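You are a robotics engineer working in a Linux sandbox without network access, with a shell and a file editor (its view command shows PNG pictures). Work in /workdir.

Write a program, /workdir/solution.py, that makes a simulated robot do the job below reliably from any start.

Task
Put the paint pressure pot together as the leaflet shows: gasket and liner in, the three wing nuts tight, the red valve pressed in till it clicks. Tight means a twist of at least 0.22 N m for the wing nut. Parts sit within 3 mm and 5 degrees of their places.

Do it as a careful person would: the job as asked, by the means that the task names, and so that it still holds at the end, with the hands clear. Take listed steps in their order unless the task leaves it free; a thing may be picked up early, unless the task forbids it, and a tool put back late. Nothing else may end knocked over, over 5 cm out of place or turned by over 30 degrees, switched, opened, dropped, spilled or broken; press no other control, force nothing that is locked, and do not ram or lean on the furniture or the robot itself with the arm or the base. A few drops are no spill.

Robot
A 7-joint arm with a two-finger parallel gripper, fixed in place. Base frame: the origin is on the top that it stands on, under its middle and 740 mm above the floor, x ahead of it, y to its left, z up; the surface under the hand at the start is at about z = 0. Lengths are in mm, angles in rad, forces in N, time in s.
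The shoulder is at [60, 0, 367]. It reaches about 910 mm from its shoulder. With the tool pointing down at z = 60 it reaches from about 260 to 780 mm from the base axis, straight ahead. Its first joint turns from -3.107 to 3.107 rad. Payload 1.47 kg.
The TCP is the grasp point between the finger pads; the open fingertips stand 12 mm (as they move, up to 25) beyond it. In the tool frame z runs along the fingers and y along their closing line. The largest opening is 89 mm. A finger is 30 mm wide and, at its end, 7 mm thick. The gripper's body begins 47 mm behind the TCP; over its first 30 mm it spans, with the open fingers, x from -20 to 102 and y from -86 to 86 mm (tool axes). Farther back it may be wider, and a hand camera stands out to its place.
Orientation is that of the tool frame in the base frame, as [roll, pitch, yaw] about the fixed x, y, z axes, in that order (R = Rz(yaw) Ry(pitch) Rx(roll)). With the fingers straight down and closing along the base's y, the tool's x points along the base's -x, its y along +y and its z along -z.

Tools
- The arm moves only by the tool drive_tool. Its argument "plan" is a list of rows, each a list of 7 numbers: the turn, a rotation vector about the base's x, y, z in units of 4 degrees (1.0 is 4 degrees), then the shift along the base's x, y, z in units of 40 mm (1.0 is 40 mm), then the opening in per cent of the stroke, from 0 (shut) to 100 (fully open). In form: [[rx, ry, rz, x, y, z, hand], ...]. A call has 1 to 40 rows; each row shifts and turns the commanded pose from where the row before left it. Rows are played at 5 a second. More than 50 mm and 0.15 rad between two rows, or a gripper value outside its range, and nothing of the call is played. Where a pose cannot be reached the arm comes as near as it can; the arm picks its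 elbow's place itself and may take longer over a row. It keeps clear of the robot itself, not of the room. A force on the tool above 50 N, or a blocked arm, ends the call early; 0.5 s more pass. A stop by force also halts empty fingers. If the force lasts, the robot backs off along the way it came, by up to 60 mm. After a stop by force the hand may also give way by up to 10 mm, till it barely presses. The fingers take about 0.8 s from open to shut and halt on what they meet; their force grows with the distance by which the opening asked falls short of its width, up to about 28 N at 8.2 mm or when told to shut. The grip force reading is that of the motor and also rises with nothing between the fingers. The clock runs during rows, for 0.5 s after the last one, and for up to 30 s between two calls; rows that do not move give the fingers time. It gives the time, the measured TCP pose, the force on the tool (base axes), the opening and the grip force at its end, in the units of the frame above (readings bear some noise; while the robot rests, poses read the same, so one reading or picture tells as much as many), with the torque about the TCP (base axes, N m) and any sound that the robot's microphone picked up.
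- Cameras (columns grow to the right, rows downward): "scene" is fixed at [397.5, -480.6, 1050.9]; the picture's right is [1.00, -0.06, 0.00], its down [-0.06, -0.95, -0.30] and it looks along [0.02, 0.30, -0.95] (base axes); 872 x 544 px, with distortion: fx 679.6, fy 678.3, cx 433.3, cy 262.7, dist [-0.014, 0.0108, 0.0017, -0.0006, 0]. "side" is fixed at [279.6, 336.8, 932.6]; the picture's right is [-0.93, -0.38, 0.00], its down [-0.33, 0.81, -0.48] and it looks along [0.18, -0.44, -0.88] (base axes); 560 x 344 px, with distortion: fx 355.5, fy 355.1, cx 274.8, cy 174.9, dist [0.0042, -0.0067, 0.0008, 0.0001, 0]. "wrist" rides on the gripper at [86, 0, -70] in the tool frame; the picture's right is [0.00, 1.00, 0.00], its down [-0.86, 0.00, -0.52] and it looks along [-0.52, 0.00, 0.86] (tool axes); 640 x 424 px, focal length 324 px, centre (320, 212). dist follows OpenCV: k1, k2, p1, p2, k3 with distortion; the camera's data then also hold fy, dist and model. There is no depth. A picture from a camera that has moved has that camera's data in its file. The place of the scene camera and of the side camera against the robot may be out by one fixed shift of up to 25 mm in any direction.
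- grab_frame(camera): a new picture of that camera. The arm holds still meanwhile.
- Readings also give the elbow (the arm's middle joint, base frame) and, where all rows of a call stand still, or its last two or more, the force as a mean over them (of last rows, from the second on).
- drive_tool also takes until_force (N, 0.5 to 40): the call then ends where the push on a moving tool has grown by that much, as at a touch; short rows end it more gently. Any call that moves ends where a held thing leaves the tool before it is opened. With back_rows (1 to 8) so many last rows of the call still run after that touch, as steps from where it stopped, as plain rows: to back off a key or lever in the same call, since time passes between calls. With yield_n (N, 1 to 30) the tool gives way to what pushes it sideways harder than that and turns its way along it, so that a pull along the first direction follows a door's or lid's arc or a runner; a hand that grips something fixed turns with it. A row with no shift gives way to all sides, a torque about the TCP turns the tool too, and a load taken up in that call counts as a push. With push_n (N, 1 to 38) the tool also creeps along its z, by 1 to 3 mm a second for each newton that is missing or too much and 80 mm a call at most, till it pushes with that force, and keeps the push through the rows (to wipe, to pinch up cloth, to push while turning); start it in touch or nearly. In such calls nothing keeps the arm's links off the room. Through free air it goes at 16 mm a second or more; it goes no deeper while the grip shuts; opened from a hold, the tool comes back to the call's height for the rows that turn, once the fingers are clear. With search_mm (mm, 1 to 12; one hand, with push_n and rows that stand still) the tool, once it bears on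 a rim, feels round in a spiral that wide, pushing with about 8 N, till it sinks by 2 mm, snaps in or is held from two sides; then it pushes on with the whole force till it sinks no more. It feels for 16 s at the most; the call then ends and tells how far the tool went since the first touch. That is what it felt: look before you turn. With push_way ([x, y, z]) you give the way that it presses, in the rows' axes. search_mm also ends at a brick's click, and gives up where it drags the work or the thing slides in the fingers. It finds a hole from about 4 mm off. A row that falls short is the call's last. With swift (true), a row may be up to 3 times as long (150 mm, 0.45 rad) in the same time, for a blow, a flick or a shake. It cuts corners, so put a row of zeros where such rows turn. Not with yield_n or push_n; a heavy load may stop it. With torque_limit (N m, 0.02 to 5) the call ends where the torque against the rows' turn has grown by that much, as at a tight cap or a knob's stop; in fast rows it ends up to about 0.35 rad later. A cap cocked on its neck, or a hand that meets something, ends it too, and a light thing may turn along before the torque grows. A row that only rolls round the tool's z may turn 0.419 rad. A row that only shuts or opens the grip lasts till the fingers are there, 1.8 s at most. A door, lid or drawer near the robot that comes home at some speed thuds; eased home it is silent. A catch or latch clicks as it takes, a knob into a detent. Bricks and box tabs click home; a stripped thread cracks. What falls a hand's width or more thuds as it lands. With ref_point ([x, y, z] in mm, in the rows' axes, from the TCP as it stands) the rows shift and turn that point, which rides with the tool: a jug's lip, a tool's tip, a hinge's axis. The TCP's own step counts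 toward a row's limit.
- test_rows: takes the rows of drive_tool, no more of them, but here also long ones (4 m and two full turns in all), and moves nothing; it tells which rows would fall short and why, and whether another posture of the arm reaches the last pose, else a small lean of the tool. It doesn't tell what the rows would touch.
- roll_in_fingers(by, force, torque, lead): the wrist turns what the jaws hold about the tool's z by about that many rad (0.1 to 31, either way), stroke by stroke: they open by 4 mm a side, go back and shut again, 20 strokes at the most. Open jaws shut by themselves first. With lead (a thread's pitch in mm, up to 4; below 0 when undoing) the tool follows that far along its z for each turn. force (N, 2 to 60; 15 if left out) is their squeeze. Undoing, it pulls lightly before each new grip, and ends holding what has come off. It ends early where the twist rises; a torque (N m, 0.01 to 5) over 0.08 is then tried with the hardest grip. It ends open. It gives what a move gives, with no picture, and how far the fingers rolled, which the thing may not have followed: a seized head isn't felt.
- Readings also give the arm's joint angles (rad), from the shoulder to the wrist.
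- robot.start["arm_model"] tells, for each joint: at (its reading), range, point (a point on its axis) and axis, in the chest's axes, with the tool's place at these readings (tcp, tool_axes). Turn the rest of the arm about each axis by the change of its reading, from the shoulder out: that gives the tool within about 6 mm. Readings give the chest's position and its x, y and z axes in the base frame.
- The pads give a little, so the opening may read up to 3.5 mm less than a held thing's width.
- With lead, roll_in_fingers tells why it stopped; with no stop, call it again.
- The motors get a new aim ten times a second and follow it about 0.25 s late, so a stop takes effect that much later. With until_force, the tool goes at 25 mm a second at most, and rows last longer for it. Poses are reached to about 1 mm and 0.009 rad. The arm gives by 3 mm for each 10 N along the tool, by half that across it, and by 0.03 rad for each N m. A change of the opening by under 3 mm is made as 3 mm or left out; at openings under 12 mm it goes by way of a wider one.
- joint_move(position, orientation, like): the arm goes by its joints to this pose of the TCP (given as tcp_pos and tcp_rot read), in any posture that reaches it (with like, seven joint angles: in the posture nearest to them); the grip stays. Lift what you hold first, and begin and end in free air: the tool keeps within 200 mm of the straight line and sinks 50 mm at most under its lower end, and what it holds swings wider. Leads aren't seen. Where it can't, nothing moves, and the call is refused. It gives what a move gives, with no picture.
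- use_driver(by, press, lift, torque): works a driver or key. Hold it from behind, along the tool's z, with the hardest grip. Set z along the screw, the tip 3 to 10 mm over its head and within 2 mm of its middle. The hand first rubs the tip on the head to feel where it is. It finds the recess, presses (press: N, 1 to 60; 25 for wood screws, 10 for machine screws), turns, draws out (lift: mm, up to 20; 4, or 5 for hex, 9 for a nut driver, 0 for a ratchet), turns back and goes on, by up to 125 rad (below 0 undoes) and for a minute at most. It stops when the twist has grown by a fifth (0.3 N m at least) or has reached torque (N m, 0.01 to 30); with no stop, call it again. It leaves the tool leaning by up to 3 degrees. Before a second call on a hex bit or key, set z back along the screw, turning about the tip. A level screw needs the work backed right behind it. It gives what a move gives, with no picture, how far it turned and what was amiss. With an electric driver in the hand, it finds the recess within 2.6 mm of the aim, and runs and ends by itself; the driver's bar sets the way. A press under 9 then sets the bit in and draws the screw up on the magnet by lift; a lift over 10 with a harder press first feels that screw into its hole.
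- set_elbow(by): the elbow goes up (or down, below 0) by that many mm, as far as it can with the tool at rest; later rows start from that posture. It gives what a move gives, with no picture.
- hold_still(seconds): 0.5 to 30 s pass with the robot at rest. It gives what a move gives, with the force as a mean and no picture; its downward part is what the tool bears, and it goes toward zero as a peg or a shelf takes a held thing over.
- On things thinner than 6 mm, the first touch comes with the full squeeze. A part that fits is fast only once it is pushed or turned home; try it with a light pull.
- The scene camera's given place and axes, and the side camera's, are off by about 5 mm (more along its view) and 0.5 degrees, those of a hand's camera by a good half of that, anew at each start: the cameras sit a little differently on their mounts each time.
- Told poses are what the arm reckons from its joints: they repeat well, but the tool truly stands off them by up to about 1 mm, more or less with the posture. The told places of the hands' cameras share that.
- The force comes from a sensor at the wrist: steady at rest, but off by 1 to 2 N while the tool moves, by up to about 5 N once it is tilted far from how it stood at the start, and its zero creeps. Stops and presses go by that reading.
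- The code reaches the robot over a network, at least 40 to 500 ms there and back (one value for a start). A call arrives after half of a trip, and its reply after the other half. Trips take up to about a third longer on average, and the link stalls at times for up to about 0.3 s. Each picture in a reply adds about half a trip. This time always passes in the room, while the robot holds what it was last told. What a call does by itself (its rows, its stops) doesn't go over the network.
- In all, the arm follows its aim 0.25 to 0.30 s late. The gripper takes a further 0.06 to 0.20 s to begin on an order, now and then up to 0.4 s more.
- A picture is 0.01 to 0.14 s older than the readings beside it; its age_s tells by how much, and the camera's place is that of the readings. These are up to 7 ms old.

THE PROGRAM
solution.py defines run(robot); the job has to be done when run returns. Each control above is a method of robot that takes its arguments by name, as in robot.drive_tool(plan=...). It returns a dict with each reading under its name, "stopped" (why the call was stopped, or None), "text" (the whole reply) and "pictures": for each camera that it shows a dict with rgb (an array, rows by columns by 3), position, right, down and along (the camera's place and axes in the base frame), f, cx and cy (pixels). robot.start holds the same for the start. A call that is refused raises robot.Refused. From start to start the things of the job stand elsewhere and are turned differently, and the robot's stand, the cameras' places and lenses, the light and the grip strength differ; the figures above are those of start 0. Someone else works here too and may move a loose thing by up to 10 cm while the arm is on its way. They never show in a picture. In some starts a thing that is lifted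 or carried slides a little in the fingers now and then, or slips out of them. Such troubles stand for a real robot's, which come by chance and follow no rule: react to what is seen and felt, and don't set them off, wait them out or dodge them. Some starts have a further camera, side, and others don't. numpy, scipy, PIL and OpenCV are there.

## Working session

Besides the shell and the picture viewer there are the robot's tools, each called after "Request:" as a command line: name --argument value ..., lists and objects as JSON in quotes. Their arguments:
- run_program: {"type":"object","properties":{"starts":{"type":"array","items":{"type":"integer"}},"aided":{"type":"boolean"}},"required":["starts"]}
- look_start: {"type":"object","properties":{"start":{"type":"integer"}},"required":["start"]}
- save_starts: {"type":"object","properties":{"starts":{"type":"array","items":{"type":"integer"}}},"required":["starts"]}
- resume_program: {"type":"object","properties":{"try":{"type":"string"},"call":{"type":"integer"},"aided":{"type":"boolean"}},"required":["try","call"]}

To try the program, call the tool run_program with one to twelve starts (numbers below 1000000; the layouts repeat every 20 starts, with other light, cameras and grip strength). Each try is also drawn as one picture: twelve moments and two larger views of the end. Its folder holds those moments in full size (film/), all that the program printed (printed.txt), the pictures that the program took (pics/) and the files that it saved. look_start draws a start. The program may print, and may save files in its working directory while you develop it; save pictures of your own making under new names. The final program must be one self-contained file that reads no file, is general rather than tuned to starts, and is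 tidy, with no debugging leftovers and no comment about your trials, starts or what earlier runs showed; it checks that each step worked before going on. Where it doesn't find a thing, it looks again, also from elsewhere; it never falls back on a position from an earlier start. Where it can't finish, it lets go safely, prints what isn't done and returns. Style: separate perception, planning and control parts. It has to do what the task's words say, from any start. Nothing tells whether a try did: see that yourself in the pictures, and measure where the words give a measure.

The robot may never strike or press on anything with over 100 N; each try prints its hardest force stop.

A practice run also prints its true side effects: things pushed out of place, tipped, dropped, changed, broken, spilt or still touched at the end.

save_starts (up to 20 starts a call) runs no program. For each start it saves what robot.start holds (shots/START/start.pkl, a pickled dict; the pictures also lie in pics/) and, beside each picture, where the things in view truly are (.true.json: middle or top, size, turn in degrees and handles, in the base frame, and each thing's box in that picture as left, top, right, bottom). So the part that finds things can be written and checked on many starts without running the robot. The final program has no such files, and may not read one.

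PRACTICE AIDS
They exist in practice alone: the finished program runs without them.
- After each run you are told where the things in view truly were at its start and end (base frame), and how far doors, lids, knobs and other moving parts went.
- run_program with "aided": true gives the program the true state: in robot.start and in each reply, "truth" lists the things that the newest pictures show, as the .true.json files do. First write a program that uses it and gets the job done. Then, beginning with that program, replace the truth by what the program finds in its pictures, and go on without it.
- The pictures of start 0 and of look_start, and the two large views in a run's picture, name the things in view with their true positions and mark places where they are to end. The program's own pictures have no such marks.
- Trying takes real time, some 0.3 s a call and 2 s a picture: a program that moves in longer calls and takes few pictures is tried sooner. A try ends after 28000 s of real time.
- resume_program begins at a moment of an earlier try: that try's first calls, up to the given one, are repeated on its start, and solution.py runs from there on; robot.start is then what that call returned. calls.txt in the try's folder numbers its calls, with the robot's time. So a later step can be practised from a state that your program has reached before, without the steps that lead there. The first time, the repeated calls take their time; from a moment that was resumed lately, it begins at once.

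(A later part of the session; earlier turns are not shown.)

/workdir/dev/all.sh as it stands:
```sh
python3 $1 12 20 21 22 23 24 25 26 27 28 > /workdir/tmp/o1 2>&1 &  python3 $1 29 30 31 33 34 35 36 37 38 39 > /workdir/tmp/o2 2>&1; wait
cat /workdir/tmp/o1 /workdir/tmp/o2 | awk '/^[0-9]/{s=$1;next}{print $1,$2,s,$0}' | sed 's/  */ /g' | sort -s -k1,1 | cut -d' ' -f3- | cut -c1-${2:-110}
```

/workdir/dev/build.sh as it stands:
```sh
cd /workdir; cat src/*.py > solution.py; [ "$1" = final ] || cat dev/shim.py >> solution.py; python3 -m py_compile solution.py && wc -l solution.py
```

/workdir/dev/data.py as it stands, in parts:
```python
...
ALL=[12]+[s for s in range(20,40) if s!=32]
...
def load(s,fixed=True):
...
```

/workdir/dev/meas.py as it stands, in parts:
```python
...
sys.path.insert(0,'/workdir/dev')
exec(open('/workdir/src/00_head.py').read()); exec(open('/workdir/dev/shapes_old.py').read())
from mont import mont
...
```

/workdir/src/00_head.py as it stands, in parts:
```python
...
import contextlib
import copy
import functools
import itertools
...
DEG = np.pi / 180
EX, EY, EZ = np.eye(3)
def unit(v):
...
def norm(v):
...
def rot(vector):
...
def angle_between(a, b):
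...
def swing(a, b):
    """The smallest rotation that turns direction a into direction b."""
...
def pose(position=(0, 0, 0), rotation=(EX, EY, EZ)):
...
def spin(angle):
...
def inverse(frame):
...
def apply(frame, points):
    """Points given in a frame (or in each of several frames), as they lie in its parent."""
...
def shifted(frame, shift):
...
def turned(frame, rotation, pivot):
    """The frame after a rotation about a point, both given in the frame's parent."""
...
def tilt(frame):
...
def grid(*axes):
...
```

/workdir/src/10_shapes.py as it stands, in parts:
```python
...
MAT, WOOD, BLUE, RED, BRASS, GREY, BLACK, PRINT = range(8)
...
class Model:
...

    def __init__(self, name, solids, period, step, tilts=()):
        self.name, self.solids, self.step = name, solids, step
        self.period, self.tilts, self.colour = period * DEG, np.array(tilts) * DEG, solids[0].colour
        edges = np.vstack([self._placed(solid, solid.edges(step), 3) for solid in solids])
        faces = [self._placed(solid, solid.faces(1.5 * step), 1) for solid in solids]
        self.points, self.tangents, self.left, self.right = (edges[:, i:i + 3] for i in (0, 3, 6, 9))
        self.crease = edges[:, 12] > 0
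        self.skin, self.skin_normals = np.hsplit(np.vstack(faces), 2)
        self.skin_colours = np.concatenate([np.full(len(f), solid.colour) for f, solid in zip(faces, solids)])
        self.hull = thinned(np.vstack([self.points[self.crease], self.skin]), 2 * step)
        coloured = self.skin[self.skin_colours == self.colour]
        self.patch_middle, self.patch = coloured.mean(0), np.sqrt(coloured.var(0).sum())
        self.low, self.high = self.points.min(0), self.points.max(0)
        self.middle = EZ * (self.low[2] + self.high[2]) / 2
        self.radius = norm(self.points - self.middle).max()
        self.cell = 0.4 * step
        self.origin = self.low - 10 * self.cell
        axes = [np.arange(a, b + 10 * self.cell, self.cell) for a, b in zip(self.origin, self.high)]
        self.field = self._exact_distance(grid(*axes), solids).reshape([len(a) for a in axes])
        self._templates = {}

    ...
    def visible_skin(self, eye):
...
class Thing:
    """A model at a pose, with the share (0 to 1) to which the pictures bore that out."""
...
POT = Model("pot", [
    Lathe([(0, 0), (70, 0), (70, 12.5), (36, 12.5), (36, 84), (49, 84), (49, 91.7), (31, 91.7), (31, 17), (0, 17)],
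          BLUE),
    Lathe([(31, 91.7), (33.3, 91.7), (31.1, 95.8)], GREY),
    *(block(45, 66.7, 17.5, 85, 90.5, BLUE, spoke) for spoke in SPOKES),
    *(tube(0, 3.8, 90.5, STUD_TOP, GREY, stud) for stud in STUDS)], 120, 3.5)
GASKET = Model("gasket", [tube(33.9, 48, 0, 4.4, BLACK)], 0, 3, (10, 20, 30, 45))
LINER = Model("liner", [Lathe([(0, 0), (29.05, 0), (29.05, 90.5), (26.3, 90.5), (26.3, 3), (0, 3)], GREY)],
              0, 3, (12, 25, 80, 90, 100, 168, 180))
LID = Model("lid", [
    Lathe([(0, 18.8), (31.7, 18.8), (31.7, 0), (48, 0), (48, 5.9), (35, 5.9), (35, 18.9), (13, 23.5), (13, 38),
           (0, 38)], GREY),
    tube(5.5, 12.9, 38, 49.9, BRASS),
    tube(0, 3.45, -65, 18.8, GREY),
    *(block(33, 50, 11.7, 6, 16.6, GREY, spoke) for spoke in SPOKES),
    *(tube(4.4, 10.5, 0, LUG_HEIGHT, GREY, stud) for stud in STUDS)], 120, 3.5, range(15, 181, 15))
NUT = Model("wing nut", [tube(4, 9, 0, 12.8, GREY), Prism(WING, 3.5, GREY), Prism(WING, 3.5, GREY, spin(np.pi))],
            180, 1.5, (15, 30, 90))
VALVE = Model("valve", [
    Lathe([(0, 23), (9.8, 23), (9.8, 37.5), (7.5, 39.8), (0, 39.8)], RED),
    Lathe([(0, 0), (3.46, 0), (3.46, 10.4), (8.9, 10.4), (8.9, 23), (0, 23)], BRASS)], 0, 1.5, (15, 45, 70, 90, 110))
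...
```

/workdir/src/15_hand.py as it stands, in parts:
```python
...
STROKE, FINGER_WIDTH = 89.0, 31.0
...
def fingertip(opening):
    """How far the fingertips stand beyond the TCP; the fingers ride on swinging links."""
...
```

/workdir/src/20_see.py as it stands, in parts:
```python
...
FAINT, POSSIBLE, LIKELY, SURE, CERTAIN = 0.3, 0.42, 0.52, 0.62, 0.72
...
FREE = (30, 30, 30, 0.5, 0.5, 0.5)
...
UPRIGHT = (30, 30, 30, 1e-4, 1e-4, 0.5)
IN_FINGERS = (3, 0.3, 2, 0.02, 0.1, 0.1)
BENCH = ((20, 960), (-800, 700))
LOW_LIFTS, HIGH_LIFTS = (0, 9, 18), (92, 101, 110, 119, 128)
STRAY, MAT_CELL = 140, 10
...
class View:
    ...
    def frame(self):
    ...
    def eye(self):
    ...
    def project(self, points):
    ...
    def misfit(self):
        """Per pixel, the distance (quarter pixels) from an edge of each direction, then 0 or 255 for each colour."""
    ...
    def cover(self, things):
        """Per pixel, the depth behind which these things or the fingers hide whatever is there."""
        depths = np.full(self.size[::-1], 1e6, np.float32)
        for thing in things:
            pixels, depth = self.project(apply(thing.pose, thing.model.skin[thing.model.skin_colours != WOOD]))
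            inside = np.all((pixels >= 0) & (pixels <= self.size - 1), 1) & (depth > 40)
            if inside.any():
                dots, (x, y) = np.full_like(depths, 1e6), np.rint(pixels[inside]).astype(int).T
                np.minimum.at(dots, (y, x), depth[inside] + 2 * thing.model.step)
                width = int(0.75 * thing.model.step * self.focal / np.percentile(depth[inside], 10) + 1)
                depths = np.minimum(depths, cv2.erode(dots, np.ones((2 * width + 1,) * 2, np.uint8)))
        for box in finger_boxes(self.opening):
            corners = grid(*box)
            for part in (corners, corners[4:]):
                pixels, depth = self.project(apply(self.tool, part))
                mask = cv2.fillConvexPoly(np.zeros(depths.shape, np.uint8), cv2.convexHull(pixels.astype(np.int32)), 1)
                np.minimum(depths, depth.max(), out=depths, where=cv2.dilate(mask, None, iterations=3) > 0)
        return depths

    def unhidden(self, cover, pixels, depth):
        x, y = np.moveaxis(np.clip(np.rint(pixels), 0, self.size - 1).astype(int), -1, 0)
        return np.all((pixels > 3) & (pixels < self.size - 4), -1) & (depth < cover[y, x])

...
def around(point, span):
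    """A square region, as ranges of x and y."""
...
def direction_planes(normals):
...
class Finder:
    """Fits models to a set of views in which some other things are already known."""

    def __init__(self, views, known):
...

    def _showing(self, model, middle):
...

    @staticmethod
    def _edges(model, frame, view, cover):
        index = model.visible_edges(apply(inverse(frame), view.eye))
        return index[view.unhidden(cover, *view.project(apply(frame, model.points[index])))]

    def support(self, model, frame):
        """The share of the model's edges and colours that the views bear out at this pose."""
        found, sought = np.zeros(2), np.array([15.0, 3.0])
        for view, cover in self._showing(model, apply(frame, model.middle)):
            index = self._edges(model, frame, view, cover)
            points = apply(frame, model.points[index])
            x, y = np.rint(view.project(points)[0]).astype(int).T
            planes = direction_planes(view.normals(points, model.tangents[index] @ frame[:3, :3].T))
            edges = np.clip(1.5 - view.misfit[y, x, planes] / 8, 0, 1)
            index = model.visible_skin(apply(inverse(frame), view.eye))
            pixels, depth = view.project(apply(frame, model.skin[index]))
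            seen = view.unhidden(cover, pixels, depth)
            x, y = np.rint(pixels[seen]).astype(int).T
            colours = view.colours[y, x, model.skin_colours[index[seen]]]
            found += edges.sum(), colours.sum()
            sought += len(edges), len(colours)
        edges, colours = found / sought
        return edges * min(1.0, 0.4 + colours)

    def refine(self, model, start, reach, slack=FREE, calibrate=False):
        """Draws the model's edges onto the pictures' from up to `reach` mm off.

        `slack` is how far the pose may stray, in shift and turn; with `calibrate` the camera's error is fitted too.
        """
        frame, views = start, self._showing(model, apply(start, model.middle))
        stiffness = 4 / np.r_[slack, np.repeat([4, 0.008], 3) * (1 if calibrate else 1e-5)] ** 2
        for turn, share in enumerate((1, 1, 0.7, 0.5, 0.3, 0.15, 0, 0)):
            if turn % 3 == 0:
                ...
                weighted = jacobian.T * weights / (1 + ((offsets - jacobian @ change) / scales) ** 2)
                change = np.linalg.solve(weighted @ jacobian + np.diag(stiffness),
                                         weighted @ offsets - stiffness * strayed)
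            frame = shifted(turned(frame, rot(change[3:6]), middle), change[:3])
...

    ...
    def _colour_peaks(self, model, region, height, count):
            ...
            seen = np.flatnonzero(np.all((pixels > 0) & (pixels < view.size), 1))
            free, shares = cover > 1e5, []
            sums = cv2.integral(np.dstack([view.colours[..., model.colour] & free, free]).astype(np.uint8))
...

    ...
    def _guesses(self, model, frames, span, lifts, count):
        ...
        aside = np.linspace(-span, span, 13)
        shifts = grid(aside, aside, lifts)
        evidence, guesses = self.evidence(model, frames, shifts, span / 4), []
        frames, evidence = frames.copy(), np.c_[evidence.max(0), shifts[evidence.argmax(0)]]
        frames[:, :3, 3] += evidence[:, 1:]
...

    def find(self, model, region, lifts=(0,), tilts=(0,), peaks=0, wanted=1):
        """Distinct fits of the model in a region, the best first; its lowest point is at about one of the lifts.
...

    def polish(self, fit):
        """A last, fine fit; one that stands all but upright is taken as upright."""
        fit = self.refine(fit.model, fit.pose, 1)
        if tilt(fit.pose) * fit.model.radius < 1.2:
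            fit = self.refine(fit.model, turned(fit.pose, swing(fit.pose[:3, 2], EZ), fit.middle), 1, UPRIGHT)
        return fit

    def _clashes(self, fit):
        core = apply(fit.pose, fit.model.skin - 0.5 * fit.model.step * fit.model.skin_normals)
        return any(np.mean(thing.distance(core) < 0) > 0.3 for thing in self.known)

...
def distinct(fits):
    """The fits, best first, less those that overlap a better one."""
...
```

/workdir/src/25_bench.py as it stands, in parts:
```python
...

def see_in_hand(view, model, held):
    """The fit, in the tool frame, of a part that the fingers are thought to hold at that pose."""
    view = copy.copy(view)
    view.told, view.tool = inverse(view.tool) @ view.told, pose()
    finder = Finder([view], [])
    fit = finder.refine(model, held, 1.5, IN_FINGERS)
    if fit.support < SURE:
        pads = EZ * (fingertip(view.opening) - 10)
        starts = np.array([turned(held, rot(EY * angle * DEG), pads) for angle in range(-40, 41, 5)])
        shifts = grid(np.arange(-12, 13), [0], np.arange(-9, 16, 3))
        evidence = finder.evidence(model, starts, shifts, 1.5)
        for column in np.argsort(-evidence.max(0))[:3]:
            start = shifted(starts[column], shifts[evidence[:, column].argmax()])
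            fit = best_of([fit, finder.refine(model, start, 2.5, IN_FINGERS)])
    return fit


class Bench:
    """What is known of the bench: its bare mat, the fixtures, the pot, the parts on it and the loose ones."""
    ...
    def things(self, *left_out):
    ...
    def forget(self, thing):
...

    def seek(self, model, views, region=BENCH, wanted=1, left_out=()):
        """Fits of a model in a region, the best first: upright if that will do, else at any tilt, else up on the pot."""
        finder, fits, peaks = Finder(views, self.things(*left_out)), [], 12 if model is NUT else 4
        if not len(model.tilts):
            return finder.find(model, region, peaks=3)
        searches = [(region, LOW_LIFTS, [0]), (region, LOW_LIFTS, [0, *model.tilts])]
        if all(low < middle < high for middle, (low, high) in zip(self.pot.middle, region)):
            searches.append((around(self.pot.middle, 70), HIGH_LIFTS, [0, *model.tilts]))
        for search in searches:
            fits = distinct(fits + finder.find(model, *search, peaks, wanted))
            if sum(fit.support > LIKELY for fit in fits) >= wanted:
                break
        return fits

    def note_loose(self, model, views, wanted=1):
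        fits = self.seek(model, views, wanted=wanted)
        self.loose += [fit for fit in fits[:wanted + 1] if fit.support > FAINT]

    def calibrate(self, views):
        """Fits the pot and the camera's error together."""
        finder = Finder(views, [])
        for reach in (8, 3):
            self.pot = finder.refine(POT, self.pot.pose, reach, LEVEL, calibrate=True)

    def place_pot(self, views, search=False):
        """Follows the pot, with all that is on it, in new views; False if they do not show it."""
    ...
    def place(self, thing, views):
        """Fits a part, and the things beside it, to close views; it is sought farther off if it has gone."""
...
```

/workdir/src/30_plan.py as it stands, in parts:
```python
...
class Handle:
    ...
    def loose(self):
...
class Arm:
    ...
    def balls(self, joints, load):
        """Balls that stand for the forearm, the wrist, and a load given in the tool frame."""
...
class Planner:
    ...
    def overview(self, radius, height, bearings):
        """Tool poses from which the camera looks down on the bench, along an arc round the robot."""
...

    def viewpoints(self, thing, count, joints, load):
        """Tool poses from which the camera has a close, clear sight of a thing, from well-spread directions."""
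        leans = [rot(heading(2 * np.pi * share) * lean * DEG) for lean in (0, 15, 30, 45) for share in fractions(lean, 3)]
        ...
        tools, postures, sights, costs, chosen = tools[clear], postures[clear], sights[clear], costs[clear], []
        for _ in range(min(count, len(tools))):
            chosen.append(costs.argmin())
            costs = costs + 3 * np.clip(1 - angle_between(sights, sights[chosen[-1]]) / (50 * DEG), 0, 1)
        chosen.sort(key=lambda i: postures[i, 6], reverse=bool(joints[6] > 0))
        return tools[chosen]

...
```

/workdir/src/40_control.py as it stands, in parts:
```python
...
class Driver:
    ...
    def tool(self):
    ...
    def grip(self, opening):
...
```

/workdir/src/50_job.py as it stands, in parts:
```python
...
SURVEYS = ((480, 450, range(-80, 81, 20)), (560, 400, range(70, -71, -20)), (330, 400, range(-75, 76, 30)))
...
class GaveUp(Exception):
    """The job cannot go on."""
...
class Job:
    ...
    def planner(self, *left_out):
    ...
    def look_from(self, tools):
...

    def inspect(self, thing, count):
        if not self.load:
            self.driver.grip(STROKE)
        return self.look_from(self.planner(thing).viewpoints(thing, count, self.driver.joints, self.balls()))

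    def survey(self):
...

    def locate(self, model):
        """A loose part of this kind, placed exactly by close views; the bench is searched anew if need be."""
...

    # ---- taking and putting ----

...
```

```bash
cd /workdir && python3 - <<'E'
p='src/20_see.py'; s=open(p).read()
s=s.replace('''        shifts = grid(aside, aside, lifts)
''','''        frames, shifts = shifted(frames, EZ * np.mean(lifts)), grid(aside, aside, lifts - np.mean(lifts))
''')
s=s.replace("frames, evidence = frames.copy(), np.c_[evidence.max(0), shifts[evidence.argmax(0)]]","evidence = np.c_[evidence.max(0), shifts[evidence.argmax(0)]]")
old=s[s.index("    def support(self"):s.index("    def refine(self")]
new='''    @staticmethod
    def _true_coloured(model, frame, view, normals):
        """Which faces show their own colour, rather than mirror the bench."""
        sight, normals = unit(apply(frame, model.middle) - view.eye), normals @ frame[:3, :3].T
        facing = normals @ sight
        return (facing < 0) & (sight[2] - 2 * facing * normals[:, 2] > -0.2) | (not model.shiny)

    def support(self, model, frame):
        """The share of the model's edges and colours that the views bear out at this pose."""
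        found, sought = np.zeros(2), np.array([10.0, 2.0])
        for view, cover in self._showing(model, apply(frame, model.middle)):
            index = self._edges(model, frame, view, cover)
            points = apply(frame, model.points[index])
            x, y = np.rint(view.project(points)[0]).astype(int).T
            planes = direction_planes(view.normals(points, model.tangents[index] @ frame[:3, :3].T))
            edges = np.clip(1.5 - view.misfit[y, x, planes] / 8, 0, 1)
            left, right = (self._true_coloured(model, frame, view, side[index]) for side in (model.left, model.right))
            weights = np.where(left | right, 1, 0.3)
            index = model.visible_skin(apply(inverse(frame), view.eye))
            index = index[self._true_coloured(model, frame, view, model.skin_normals[index])]
            pixels, depth = view.project(apply(frame, model.skin[index]))
            seen = view.unhidden(cover, pixels, depth)
            x, y = np.rint(pixels[seen]).astype(int).T
            colours = view.colours[y, x, model.skin_colours[index[seen]]]
            found += edges @ weights, colours.sum()
            sought += weights.sum(), len(colours)
        edges, colours = found / sought
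        return edges * min(1.0, 0.4 + colours)

'''
s=s.replace(old,new)
s=s.replace("def refine(self, model, start, reach, slack=FREE, calibrate=False):","def refine(self, model, start, reach, slack=FREE, axes=(EX, EY, EZ), calibrate=False):")
s=s.replace("`slack` is how far the pose may stray, in shift and turn; with `calibrate` the camera's error is fitted too.","`slack` is how far the pose may shift along the axes and turn about them. With `calibrate`, the camera's\n        error is fitted too.")
s=s.replace('''        stiffness = 4 / np.r_[slack, np.repeat([4, 0.008], 3) * (1 if calibrate else 1e-5)] ** 2
''','''        spreads, axes = np.r_[slack, np.repeat([4, 0.008], 3) * (1 if calibrate else 1e-5)], np.kron(np.eye(4), axes)
        stiffness = axes.T @ np.diag(4 / spreads ** 2) @ axes
''')
s=s.replace('''weighted @ jacobian + np.diag(stiffness),
                                         weighted @ offsets - stiffness * strayed)''','''weighted @ jacobian + stiffness, weighted @ offsets - stiffness @ strayed)''')
open(p,'w').write(s)
p='src/10_shapes.py'; s=open(p).read()
s=s.replace("period, step, tilts=()):\n        self.name, self.solids, self.step = name, solids, step","period, step, tilts=(), shiny=False):\n        self.name, self.solids, self.step, self.shiny = name, solids, step, shiny")
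s=s.replace("range(15, 181, 15))","range(15, 181, 15), shiny=True)").replace("(15, 30, 90))","(15, 30, 60, 90, 110), shiny=True)")
open(p,'w').write(s)
p='src/25_bench.py'; s=open(p).read()
old=s[s.index("def see_in_hand("):s.index("class Bench")]
new='''def see_in_hand(view, model, held):
    """The fit, in the tool frame, of a part that the fingers are thought to hold at that pose."""
    finder, axes = Finder([view], []), view.tool[:3, :3].T
    fit = finder.refine(model, view.tool @ held, 1.5, IN_FINGERS, axes)
    if fit.support < CERTAIN:
        pads = EZ * (fingertip(view.opening) - 10)
        starts = view.tool @ [turned(held, rot(EY * angle * DEG), pads) for angle in range(-40, 41, 5)]
        shifts = grid(np.arange(-12, 13), [0], np.arange(-9, 16, 3)) @ axes
        evidence = finder.evidence(model, starts, shifts, 1.5)
        for column in np.argsort(-evidence.max(0))[:3]:
            start = shifted(starts[column], shifts[evidence[:, column].argmax()])
            other = finder.refine(model, start, 2.5, IN_FINGERS, axes)
            fit = other if other.support > fit.support + 0.04 else fit
    return Thing(model, inverse(view.tool) @ fit.pose, fit.support)


'''
s=s.replace(old,new)
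open(p,'w').write(s)
p='src/00_head.py'; s=open(p).read()
s=s.replace("import copy\n","")
open(p,'w').write(s)
E
cat > dev/t_close.py <<'E'
from data import *
# true and false supports in pairs of close views
for s in [int(a) for a in sys.argv[1:]] or ALL:
    vs,T=load(s); print(s)
    for t in T: t.support=1
    for m,tag in((NUT,'nut'),(VALVE,'valve'),(LID,'lid'),(LINER,'cup'),(GASKET,'gasket')):
        o=[]
        for t in [t for t in T if t.model is m]:
            c=np.array(t.t['centre'],float); cv=[v for v in vs if v.tag.startswith(tag) and norm(v.project(c)[0]-v.centre)<70][:2]
            if len(cv)<2: continue
            b=Bench(); b.pot=[u for u in T if u.model is POT][0]; b.fixtures+=[u for u in T if not len(u.model.tilts) and u.model is not POT]; b.loose=[Thing(u.model,u.pose,1) for u in T if len(u.model.tilts) and u is not t and not u.t['tilt']]
            g=Thing(m,shifted(t.pose,(25,-20,0))@spin(.5),1); b.loose.append(g); t0=time.time(); b.place(g,cv); dt=time.time()-t0
            f=b.seek(m,cv,around(c,140))
            o.append('%.2f e%.0f T%.0f/%d %.0fs f%.2f'%(g.support,min(norm(apply(g.pose@spin(k*2.0944),t.off)-c) for k in range(3)),tilt(g.pose)/DEG,t.t['tilt'],dt,f[0].support if f else 0))
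        print(' ',tag,'x',' | '.join(o),flush=True)
E
time sh dev/all.sh dev/t_close.py 130 > tmp/close.txt; grep nut tmp/close.txt;  grep -v nut tmp/close.txt | sed 's/ x//' | paste - - - - 
```

```text
12 nut x 0.79 e1 T0/0 3s f0.00 | 0.78 e1 T0/0 2s f0.00 | 0.78 e1 T0/0 2s f0.00
20 nut x 0.63 e1 T14/0 2s f0.00 | 0.79 e1 T0/0 2s f0.10 | 0.80 e2 T0/0 2s f0.00
21 nut x 0.78 e2 T0/0 2s f0.10 | 0.78 e2 T0/0 1s f0.00
22 nut x 0.75 e1 T0/0 2s f0.11 | 0.75 e1 T0/0 2s f0.00 | 0.77 e1 T0/0 2s f0.00
23 nut x 0.71 e1 T0/0 2s f0.00 | 0.76 e1 T0/0 2s f0.35 | 0.74 e1 T0/0 1s f0.24
24 nut x 0.75 e1 T0/0 2s f0.00 | 0.79 e1 T0/0 2s f0.00 | 0.80 e1 T0/0 2s f0.00
25 nut x 0.75 e1 T0/0 2s f0.00 | 0.75 e2 T0/0 2s f0.00 | 0.77 e1 T0/0 2s f0.00
26 nut x 0.77 e1 T0/0 2s f0.00 | 0.73 e1 T0/0 2s f0.00 | 0.77 e2 T0/0 1s f0.00
27 nut x 0.72 e1 T0/0 2s f0.00 | 0.76 e1 T0/0 2s f0.00 | 0.73 e0 T0/0 2s f0.00
28 nut x 0.72 e3 T0/0 2s f0.00 | 0.75 e2 T0/0 2s f0.00 | 0.75 e3 T0/0 2s f0.00
29 nut x 0.73 e1 T0/0 3s f0.00 | 0.67 e2 T0/0 2s f0.00 | 0.71 e2 T0/0 2s f0.14
30 nut x 0.65 e1 T0/0 2s f0.00 | 0.82 e1 T0/0 2s f0.00 | 0.77 e1 T0/0 2s f0.00
31 nut x 0.76 e1 T0/0 2s f0.00 | 0.77 e1 T10/10 2s f0.00 | 0.82 e63 T12/0 2s f0.80
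33 nut x 0.73 e1 T0/0 2s f0.00 | 0.79 e1 T0/0 2s f0.00 | 0.78 e1 T0/0 2s f0.00
34 nut x 0.76 e1 T0/0 2s f0.00 | 0.78 e2 T0/0 2s f0.00 | 0.82 e1 T0/0 2s f0.00
35 nut x 0.80 e2 T0/0 2s f0.40 | 0.77 e2 T0/0 2s f0.35 | 0.75 e2 T0/0 2s f0.30
36 nut x 0.73 e2 T85/90 3s f0.00 | 0.74 e1 T0/0 2s f0.59 | 0.78 e2 T0/0 1s f0.60
37 nut x 0.71 e1 T0/0 1s f0.00 | 0.74 e1 T0/0 2s f0.00 | 0.79 e0 T0/0 2s f0.00
38 nut x 0.76 e2 T0/0 2s f0.41 | 0.76 e2 T0/0 2s f0.00 | 0.78 e2 T0/0 2s f0.00
39 nut x 0.77 e1 T0/0 2s f0.42 | 0.77 e2 T0/0 2s f0.43 | 0.77 e1 T0/0 2s f0.39
12 cup 0.92 e1 T0/0 1s f0.00	20 cup 0.93 e0 T0/0 1s f0.00	21 cup 0.92 e1 T0/0 1s f0.00	22 cup 0.95 e1 T0/0 1s f0.00
23 cup 0.92 e1 T10/10 1s f0.00	24 cup 0.94 e1 T0/0 1s f0.00	25 cup 0.95 e1 T0/0 1s f0.00	26 cup 0.94 e1 T0/0 1s f0.00
27 cup 0.91 e1 T0/0 1s f0.00	28 cup 0.91 e1 T11/11 1s f0.00	29 cup 0.90 e2 T0/0 1s f0.00	30 cup 0.95 e1 T0/0 1s f0.00
31 cup 0.94 e1 T0/0 1s f0.00	33 cup 0.94 e1 T0/0 1s f0.00	34 cup 0.91 e2 T12/12 1s f0.00	35 cup 0.92 e1 T0/0 1s f0.00
36 cup 0.91 e1 T10/10 1s f0.00	37 cup 0.94 e0 T0/0 1s f0.00	38 cup 	39 cup 0.95 e1 T0/0 1s f0.00
12 gasket 	20 gasket 0.87 e1 T0/0 1s f0.00	21 gasket 	22 gasket 0.90 e1 T0/0 1s f0.07
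23 gasket 0.84 e1 T0/0 1s f0.00	24 gasket 	25 gasket 	26 gasket 
27 gasket 	28 gasket 	29 gasket 0.81 e1 T0/0 1s f0.00	30 gasket 
31 gasket 0.89 e1 T0/0 1s f0.00	33 gasket 0.87 e1 T0/0 1s f0.00	34 gasket 	35 gasket 0.87 e1 T0/0 1s f0.00
36 gasket 	37 gasket 	38 gasket 	39 gasket 
12 lid 0.75 e1 T180/180 4s f0.00	20 lid 0.79 e1 T0/0 1s f0.42	21 lid 0.77 e2 T0/0 1s f0.50	22 lid 0.80 e0 T0/0 1s f0.00
23 lid 0.75 e0 T4/4 1s f0.62	24 lid 0.71 e1 T0/0 2s f0.00	25 lid 0.78 e1 T0/0 1s f0.38	26 lid 0.77 e2 T0/0 1s f0.16
27 lid 0.60 e4 T57/57 5s f0.00	28 lid 0.78 e2 T0/0 1s f0.45	29 lid 0.72 e1 T0/0 3s f0.41	30 lid 0.79 e1 T0/0 1s f0.45
31 lid 0.80 e1 T0/0 1s f0.00	33 lid 0.81 e1 T0/0 1s f0.41	34 lid 0.77 e1 T0/0 1s f0.53	35 lid 0.75 e1 T57/57 2s f0.42
36 lid 0.78 e1 T0/0 1s f0.58	37 lid 0.78 e0 T0/0 1s f0.50	38 lid 0.73 e1 T0/0 1s f0.00	39 lid 0.74 e1 T0/1 1s f0.00
12 valve 0.85 e1 T0/0 1s f0.00	20 valve 0.80 e1 T0/0 2s f0.00	21 valve 0.88 e2 T0/0 1s f0.00	22 valve 0.85 e1 T0/0 1s f0.00
23 valve 0.83 e2 T0/0 1s f0.00	24 valve 0.81 e1 T0/0 1s f0.00	25 valve 0.87 e1 T0/0 1s f0.00	26 valve 0.84 e2 T0/0 1s f0.00
27 valve 0.87 e1 T0/0 1s f0.00	28 valve 0.84 e2 T0/0 1s f0.00	29 valve 0.78 e1 T0/0 2s f0.00	30 valve 0.87 e1 T0/0 1s f0.00
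31 valve 0.84 e1 T0/0 1s f0.00	33 valve 0.85 e1 T0/0 1s f0.00	34 valve 0.86 e2 T0/0 1s f0.00	35 valve 0.83 e1 T0/0 1s f0.00
36 valve 0.86 e1 T0/0 1s f0.00	37 valve 0.77 e7 T30/0 1s f0.00	38 valve 0.78 e1 T0/0 2s f0.00	39 valve 0.84 e1 T0/0 1s f0.00
real	2m11.223s
user	4m2.773s
sys	0m2.237s
```

```bash
cd /workdir && python3 - <<'E'
p='src/20_see.py'; s=open(p).read()
s=s.replace('''            pixels, depth = self.project(apply(thing.pose, thing.model.skin[thing.model.skin_colours != WOOD]))
''','''            skin = apply(thing.pose, thing.model.skin)
            pixels, depth = self.project(skin[(skin[:, 2] > 10) | (thing.model.skin_colours != WOOD)])
''')
s=s.replace("free, shares = cover > 1e5, []","free, shares = cover > view.depths_of_level(height), []")
s=s.replace('''    def unhidden(self''','''    def depths_of_level(self, height):
        """Per pixel, the depth at which its ray comes down to that height."""
        x, y = ((np.arange(size) - centre) / self.focal for size, centre in zip(self.size, self.centre))
        right, down, along, above = self.frame[2]
        return (height - above) / np.minimum(right * x + down * y[:, None] + along, -0.01)

    def unhidden(self''')
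old=s[s.index("    def polish("):s.index("    def _clashes")]
new='''    def polish(self, fit):
        """A last, fine fit; it is taken as upright where the views bear that out about as well."""
        fit = self.refine(fit.model, fit.pose, 1)
        if tilt(fit.pose) > 35 * DEG:
            return fit
        upright = self.refine(fit.model, turned(fit.pose, swing(fit.pose[:3, 2], EZ), fit.middle), 2, UPRIGHT)
        return upright if tilt(fit.pose) * fit.model.radius < 1 or upright.support > fit.support - 0.01 else fit

'''
s=s.replace(old,new)
open(p,'w').write(s)

p='src/25_bench.py'; s=open(p).read()
old=s[s.index("    def seek("):s.index("    def calibrate(")]
new='''    def seek(self, model, views, region=BENCH, wanted=1, left_out=()):
        """Fits of a model in a region of the bench, the best first: upright if that will do, else at any tilt."""
        finder = Finder(views, self.things(*left_out))
        if not len(model.tilts):
            return finder.find(model, region, peaks=3)
        fits = []
        for tilts in ([0], [0, *model.tilts]):
            if sum(fit.support > SURE for fit in fits) < wanted:
                fits = distinct(fits + finder.find(model, region, LOW_LIFTS, tilts, 12 if model is NUT else 4, wanted))
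        return fits

    def note_loose(self, model, views, wanted=1):
        fits = self.seek(model, views, wanted=wanted)
        self.loose += [fit for fit in fits[:wanted + 1] if fit.support > FAINT]

    def note_on_pot(self, model, views):
        """Looks for a part that has fallen onto the pot or its foot."""
        finder = Finder(views, self.things())
        fits = self.seek(model, views, around(self.pot.middle, STRAY))
        if not any(fit.support > LIKELY for fit in fits):
            fits += finder.find(model, around(self.pot.middle, 55), HIGH_LIFTS, [0, *model.tilts])
        self.loose += [fit for fit in distinct(fits)[:2] if fit.support > POSSIBLE]

'''
s=s.replace(old,new)
open(p,'w').write(s)

p='src/50_job.py'; s=open(p).read()
old=s[s.index("    def locate("):s.index("    # ---- taking and putting")]
new='''    def searches(self, model):
        """Looks for a part from ever new places, pausing after each."""
        yield
        for arc in SURVEYS:
            self.bench.note_loose(model, self.look_from(self.planner().overview(*arc)))
            yield
            self.bench.note_on_pot(model, self.inspect(self.bench.pot, 3))
            yield

    def locate(self, model):
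        """A loose part of this kind, placed exactly by close views; the bench is searched anew if need be."""
        for _ in self.searches(model):
            for thing in [thing for thing in self.bench.loose if thing.model is model]:
                if thing in self.bench.loose and self.examine(thing):
                    return thing
                self.bench.forget(thing)
        raise GaveUp(f"no {model.name} is to be seen")

    def examine(self, thing):
        """Places a thing by close views, more of them if it has strayed or is tilted; False if it is not there."""
        views = []
        for _ in range(3):
            expected = thing.middle
            views = views[-2:] + self.inspect(thing, 2, views)
            if norm(expected - self.bench.pot.middle) < POT.radius:
                self.bench.place_pot(views, search=True)
            self.bench.place(thing, views)
            plain = thing.support > SURE and tilt(thing.pose) < 2 * DEG
            if thing.support < FAINT or ((plain or len(views) > 2) and norm(thing.middle - expected) < 35):
                break
        return thing.support > LIKELY

'''
s=s.replace(old,new)
s=s.replace('''    def inspect(self, thing, count):
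        if not self.load:
            self.driver.grip(STROKE)
        return self.look_from(self.planner(thing).viewpoints(thing, count, self.driver.joints, self.balls()))
''','''    def inspect(self, thing, count, earlier=()):
        """Close views of a thing, from other sides than the earlier ones."""
        if not self.load:
            self.driver.grip(STROKE)
        eyes = [view.eye for view in earlier]
        return self.look_from(self.planner(thing).viewpoints(thing, count, eyes, self.driver.joints, self.balls()))
''')
open(p,'w').write(s)

p='src/30_plan.py'; s=open(p).read()
s=s.replace("def viewpoints(self, thing, count, joints, load):","def viewpoints(self, thing, count, eyes, joints, load):")
s=s.replace("from well-spread directions.","each well apart from the others and the given eyes.")
s=s.replace('''        for _ in range(min(count, len(tools))):
            chosen.append(costs.argmin())
            costs = costs + 3 * np.clip(1 - angle_between(sights, sights[chosen[-1]]) / (50 * DEG), 0, 1)
''','''        for _ in range(min(count, len(tools))):
            used = [*(thing.middle - eye for eye in eyes), *sights[chosen]]
            likeness = sum(np.clip(1 - angle_between(sights, sight) / (50 * DEG), 0, 1) for sight in used)
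            chosen.append(np.argmin(costs + 3 * likeness))
''')
open(p,'w').write(s)
E
sh dev/build.sh
```

```text
1751 solution.py
```

Request:
run_program --starts '[2,9]' --aided true

```text
start 2: the program ran to its end; ended at 765 s after 487 calls; force stops 0; side effects: none; picture: runs/019_start2/film.png
truly, at the start (base frame, mm): blue pressure pot middle [453.0, 333.0, 68.0], turned -11.0 degrees; black gasket middle [143.0, 275.0, 20.0], turned -6.0 degrees; white liner cup middle [336.0, 181.0, 46.0], turned 65.0 degrees; pot lid middle [693.0, 327.0, 70.0], turned -9.0 degrees; red relief valve middle [538.0, 219.0, 20.0], turned -106.0 degrees; wing nut middle [593.0, 306.0, 20.0], turned -122.0 degrees; wing nut middle [693.0, 171.0, 20.0], turned 97.0 degrees; wing nut middle [742.0, 223.0, 20.0], turned 46.0 degrees
truly, at the end (base frame, mm): blue pressure pot middle [453.0, 333.0, 68.0], turned -11.0 degrees; black gasket middle [453.0, 334.0, 95.0], turned 54.0 degrees; white liner cup middle [454.0, 333.0, 64.0], turned 85.0 degrees; pot lid middle [455.0, 343.0, 89.0], turned -11.0 degrees; red relief valve middle [538.0, 219.0, 20.0], turned -106.0 degrees; wing nut middle [398.0, 314.0, 132.0], turned -131.0 degrees; wing nut middle [419.0, 425.0, 8.0], turned -5.0 degrees; wing nut middle [497.0, 295.0, 131.0], turned -125.0 degrees; paint pot leaflet middle [403.0, 584.0, 133.0], turned -9.0 degrees; gasket board middle [147.0, 319.0, 9.0], turned -6.0 degrees
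0 Y-131.0
[407 640s c89] place 2v wing nut [692.1 162.1   5.3] T47.8 Y101 s0.74 | err [ 0.3 -0.  -0.9] T48 Y102.0
[411 649s c90] place 4v wing nut [692.2 162.    5.7] T48.1 Y102 s0.78 | err [ 0.4 -0.1 -0.6] T48 Y102.0
[411 649s c91] to_seat w18 cost 0.72 lean 28/20 tipz 0.0 lift [ 0.  0. 42.] goal [464.4 390.3 126.5]
[418 661s c92] take w 16.8 f 27.8
[421 666s c92] see_in_hand d [-3.9  0.3  2.5] r [  0.1 -29.7  -1.8] w16.8 wing nut [460.8 382.2 142.2] T29.4 Y-97 s0.55 | err [-0.9 -1.6 -4.7] T6 Y-95.0
[421 666s c92] place_pot True 1v pot [453.3 333.7  -0. ] T0.0 Y109 s0.82 | err [ 0.3  0.7 -0. ] T0 Y-11.0
[425 671s c93] see_in_hand d [ 0.6  0.1 -0.8] r [-0.1 -0.5 -1. ] w16.8 wing nut [464.3 389.6 146.4] T0.8 Y-99 s0.61 | err [ 0.2  0.8 -4. ] T23 Y-93.0
[425 671s c93] place_pot False 1v pot [453.3 333.7  -0. ] T0.0 Y109 s0.82 | err [ 0.3  0.7 -0. ] T0 Y-11.0
[432 683s c94] place_pot True 2v pot [453.6 333.4  -0. ] T0.0 Y109 s0.82 | err [ 0.6  0.4 -0. ] T0 Y-11.0
[435 690s c94] move False left [-0.1 -0.6  9.6] F [0.3, 0.0, 1.5]
[439 693s c94] move False left [ 0.2  0.4 10.1] F [0.3, 0.0, 1.2]
[443 697s c94] move False left [-0.2 -0.1  9.2] F [0.3, 0.2, 1.1]
[446 700s c94] move False left [-1.3 -0.1  9.9] F [0.3, 0.4, 1.1]
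[450 704s c94] move False left [-0.  -0.2  8.7] F [0.4, 0.0, 1.2]
[452 706s c94] move False left [-0.1 -0.4  9.9] F [0.7, 0.1, 1.3]
[456 710s c94] move False left [-0.8 -0.6  8.2] F [0.4, 0.4, 1.0]
[458 710s c95] see_in_hand d [-0.7 -0.2  0.2] r [-0.5  1.4  2.4] w16.8 wing nut [465.2 391.4 144.3] T1.9 Y-102 s0.52 | err [ 0.4  0.1 -4.1] T19 Y-96.0
[458 710s c95] place_pot False 1v pot [453.6 333.4  -0. ] T0.0 Y109 s0.82 | err [ 0.6  0.4 -0. ] T0 Y-11.0
[463 718s c96] place_pot True 2v pot [453.6 333.4  -0. ] T0.0 Y109 s0.82 | err [ 0.6  0.4 -0. ] T0 Y-11.0
[464 718s c96] REFUSED joint_move it found no way there; nothing moved
Trying again: the robot refused a move (it found no way there; nothing moved).
[465 726s c96] move False left [ 1.   0.2 32.3] F [0.2, 0.3, 0.7]
[476 739s c98] place_pot True 2v pot [453.3 333.6  -0. ] T0.0 Y110 s0.82 | err [ 0.3  0.6 -0. ] T0 Y-11.0
[476 739s c102] place 2v wing nut [418.5 413.8   7. ] T88.6 Y-4 s0.69 | err [ 0.5  0.4 -0.7] T90 Y-5.0
[484 755s c105] place 4v wing nut [418.4 413.7   8.1] T89.9 Y-5 s0.70 | err [0.5 0.3 0.1] T90 Y-5.0
[484 755s c106] to_seat NONE
[484 755s c106] to_mat NONE
Stopped, as the wing nut lies where the hand cannot take it. Not done: the wing nuts, the valve.
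[487 765s c106] end

start 9: the program ran to its end; ended at 1230 s after 829 calls; force stops 0; side effects: none; picture: runs/019_start9/film.png
truly, at the start (base frame, mm): blue pressure pot middle [433.0, -10.0, 68.0], turned 166.0 degrees; black gasket middle [224.0, 195.0, 20.0], turned -53.0 degrees; white liner cup middle [288.0, 322.0, 54.0], turned 147.0 degrees; pot lid middle [668.0, -195.0, 70.0], turned -45.0 degrees; red relief valve middle [674.0, -324.0, 28.0], turned 76.0 degrees; wing nut middle [457.0, -299.0, 12.0], turned 14.0 degrees; wing nut middle [607.0, -305.0, 20.0], turned 138.0 degrees; wing nut middle [595.0, -365.0, 12.0], turned 107.0 degrees
truly, at the end (base frame, mm): blue pressure pot middle [434.0, -9.0, 68.0], turned 164.0 degrees; black gasket middle [435.0, -10.0, 94.0], turned 32.0 degrees; white liner cup middle [434.0, -9.0, 64.0], turned 102.0 degrees; pot lid middle [443.0, -7.0, 89.0], turned -76.0 degrees; red relief valve middle [433.0, -10.0, 157.0], turned 59.0 degrees; wing nut middle [490.0, 5.0, 130.0], turned 122.0 degrees; wing nut middle [418.0, -65.0, 130.0], turned 124.0 degrees; wing nut middle [394.0, 33.0, 130.0], turned 108.0 degrees; paint pot leaflet middle [644.0, 124.0, 133.0], turned -44.0 degrees; lid board middle [634.0, -229.0, 39.0], turned -45.0 degrees; gasket board middle [260.0, 223.0, 9.0], turned -53.0 degrees
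 925s c67] place 2v wing nut [418.8 -64.7 118.6] T0.0 Y160 s0.76 | err [0.8 0.3 0.2] T0 Y160.0
[643 951s c67] tighten 0.33 0.8480000000000001 0.17:-0.02 0.47:-0.02 0.77:0.20 0.89:0.27 0.94:0.24 1.01:0.34
[648 957s c68] place_pot True 2v pot [434.   -8.7  -0. ] T0.0 Y45 s0.83 | err [0.  0.3 0.1] T0 Y165.0
[648 957s c69] place 2v wing nut [490.1   6.  118.4] T0.0 Y159 s0.71 | err [0.1 1.  0. ] T0 Y159.0
[664 978s c69] tighten 0.33 0.864 0.38:-0.02 0.68:-0.09 0.97:0.07 1.23:0.32
[669 984s c70] place_pot True 2v pot [433.8  -9.1  -0. ] T0.0 Y45 s0.83 | err [-0.2 -0.1  0.5] T0 Y165.0
[669 984s c70] place 2v wing nut [393.1  32.3 118.2] T0.0 Y118 s0.76 | err [ 0.1  0.3 -0.2] T0 Y117.0
[683 1005s c70] tighten 0.33 0.6 -1.95:-0.02 -1.65:-0.15 -1.38:0.58
[688 1010s c71] place_pot True 2v pot [434.4  -8.5  -0. ] T0.0 Y45 s0.83 | err [0.5 0.5 1.4] T0 Y164.0
[688 1010s c71] place 2v wing nut [417.7 -64.4 118. ] T0.0 Y134 s0.74 | err [-0.3  0.6 -0.4] T0 Y135.0
[701 1028s c71] tighten 0.33 0.6 0.62:-0.02 0.93:-0.14 1.22:0.34
[706 1034s c74] place_pot True 2v pot [434.5  -7.7  -0. ] T0.1 Y47 s0.83 | err [0.6 1.4 4.4] T0 Y164.0
[706 1034s c74] place 2v wing nut [490.5   5.2 118.3] T0.0 Y133 s0.69 | err [ 0.5  0.2 -0.1] T0 Y132.0
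[718 1053s c74] tighten 0.33 0.6 0.83:-0.02 1.13:-0.10 1.41:0.44
Done: the wing nuts.
[724 1062s c76] place 2v valve [ 673.9 -324.7    6.3] T0.0 Y-20 s0.73 | err [-0.1 -0.7 -1.7] T0 Y76.0
[724 1062s c77] to_seat w20 cost 0.02 lean 0/0 tipz 21.0 lift [ 0.  0. 42.] goal [434.7  -7.5 145.9]
[731 1074s c77] take w 20.0 f 27.6
[735 1080s c78] see_in_hand d [ 0.3 -0.3 -1.5] r [0.1 1.2 0.4] w20.0 valve [435.4  -7.4 170.5] T1.0 Y-33 s0.75 | err [ 0.   0.6 -0.5] T0 Y64.0
[735 1080s c78] place_pot False 1v pot [434.5  -7.7  -0. ] T0.1 Y47 s0.83 | err [0.6 1.4 4.4] T0 Y164.0
[739 1085s c80] place_pot True 2v pot [434.2  -8.9   0. ] T0.2 Y53 s0.83 | err [0.4 0.4 9.2] T0 Y164.0
[751 1103s c82] place 2v valve [448.6 -14.1 172.7] T9.8 Y-5 s0.18 | err [12.7 -2.3 35.4] T0 Y59.0
[769 1122s c86] place 0v valve [ -7.8 636.5   3.3] T0.0 Y0 s0.00 | err [-440.8  646.5 -133.7] T0 Y59.0
[793 1159s c95] place 0v valve [ 74.  663.8   4.2] T0.0 Y0 s0.00 | err [-359.   673.8 -132.8] T0 Y59.0
[798 1174s c97] place 1v valve [ 27.4 512.6   7.9] T66.8 Y6 s0.42 | err [-402.4  504.5 -141.2] T0 Y59.0
[800 1177s c99] place 2v valve [-104.9  460.6    7.7] T10.1 Y0 s0.21 | err [-539.4  473.7 -129.6] T0 Y59.0
Stopped, as no valve is to be seen. Not done: the valve.
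[829 1230s c111] end
```

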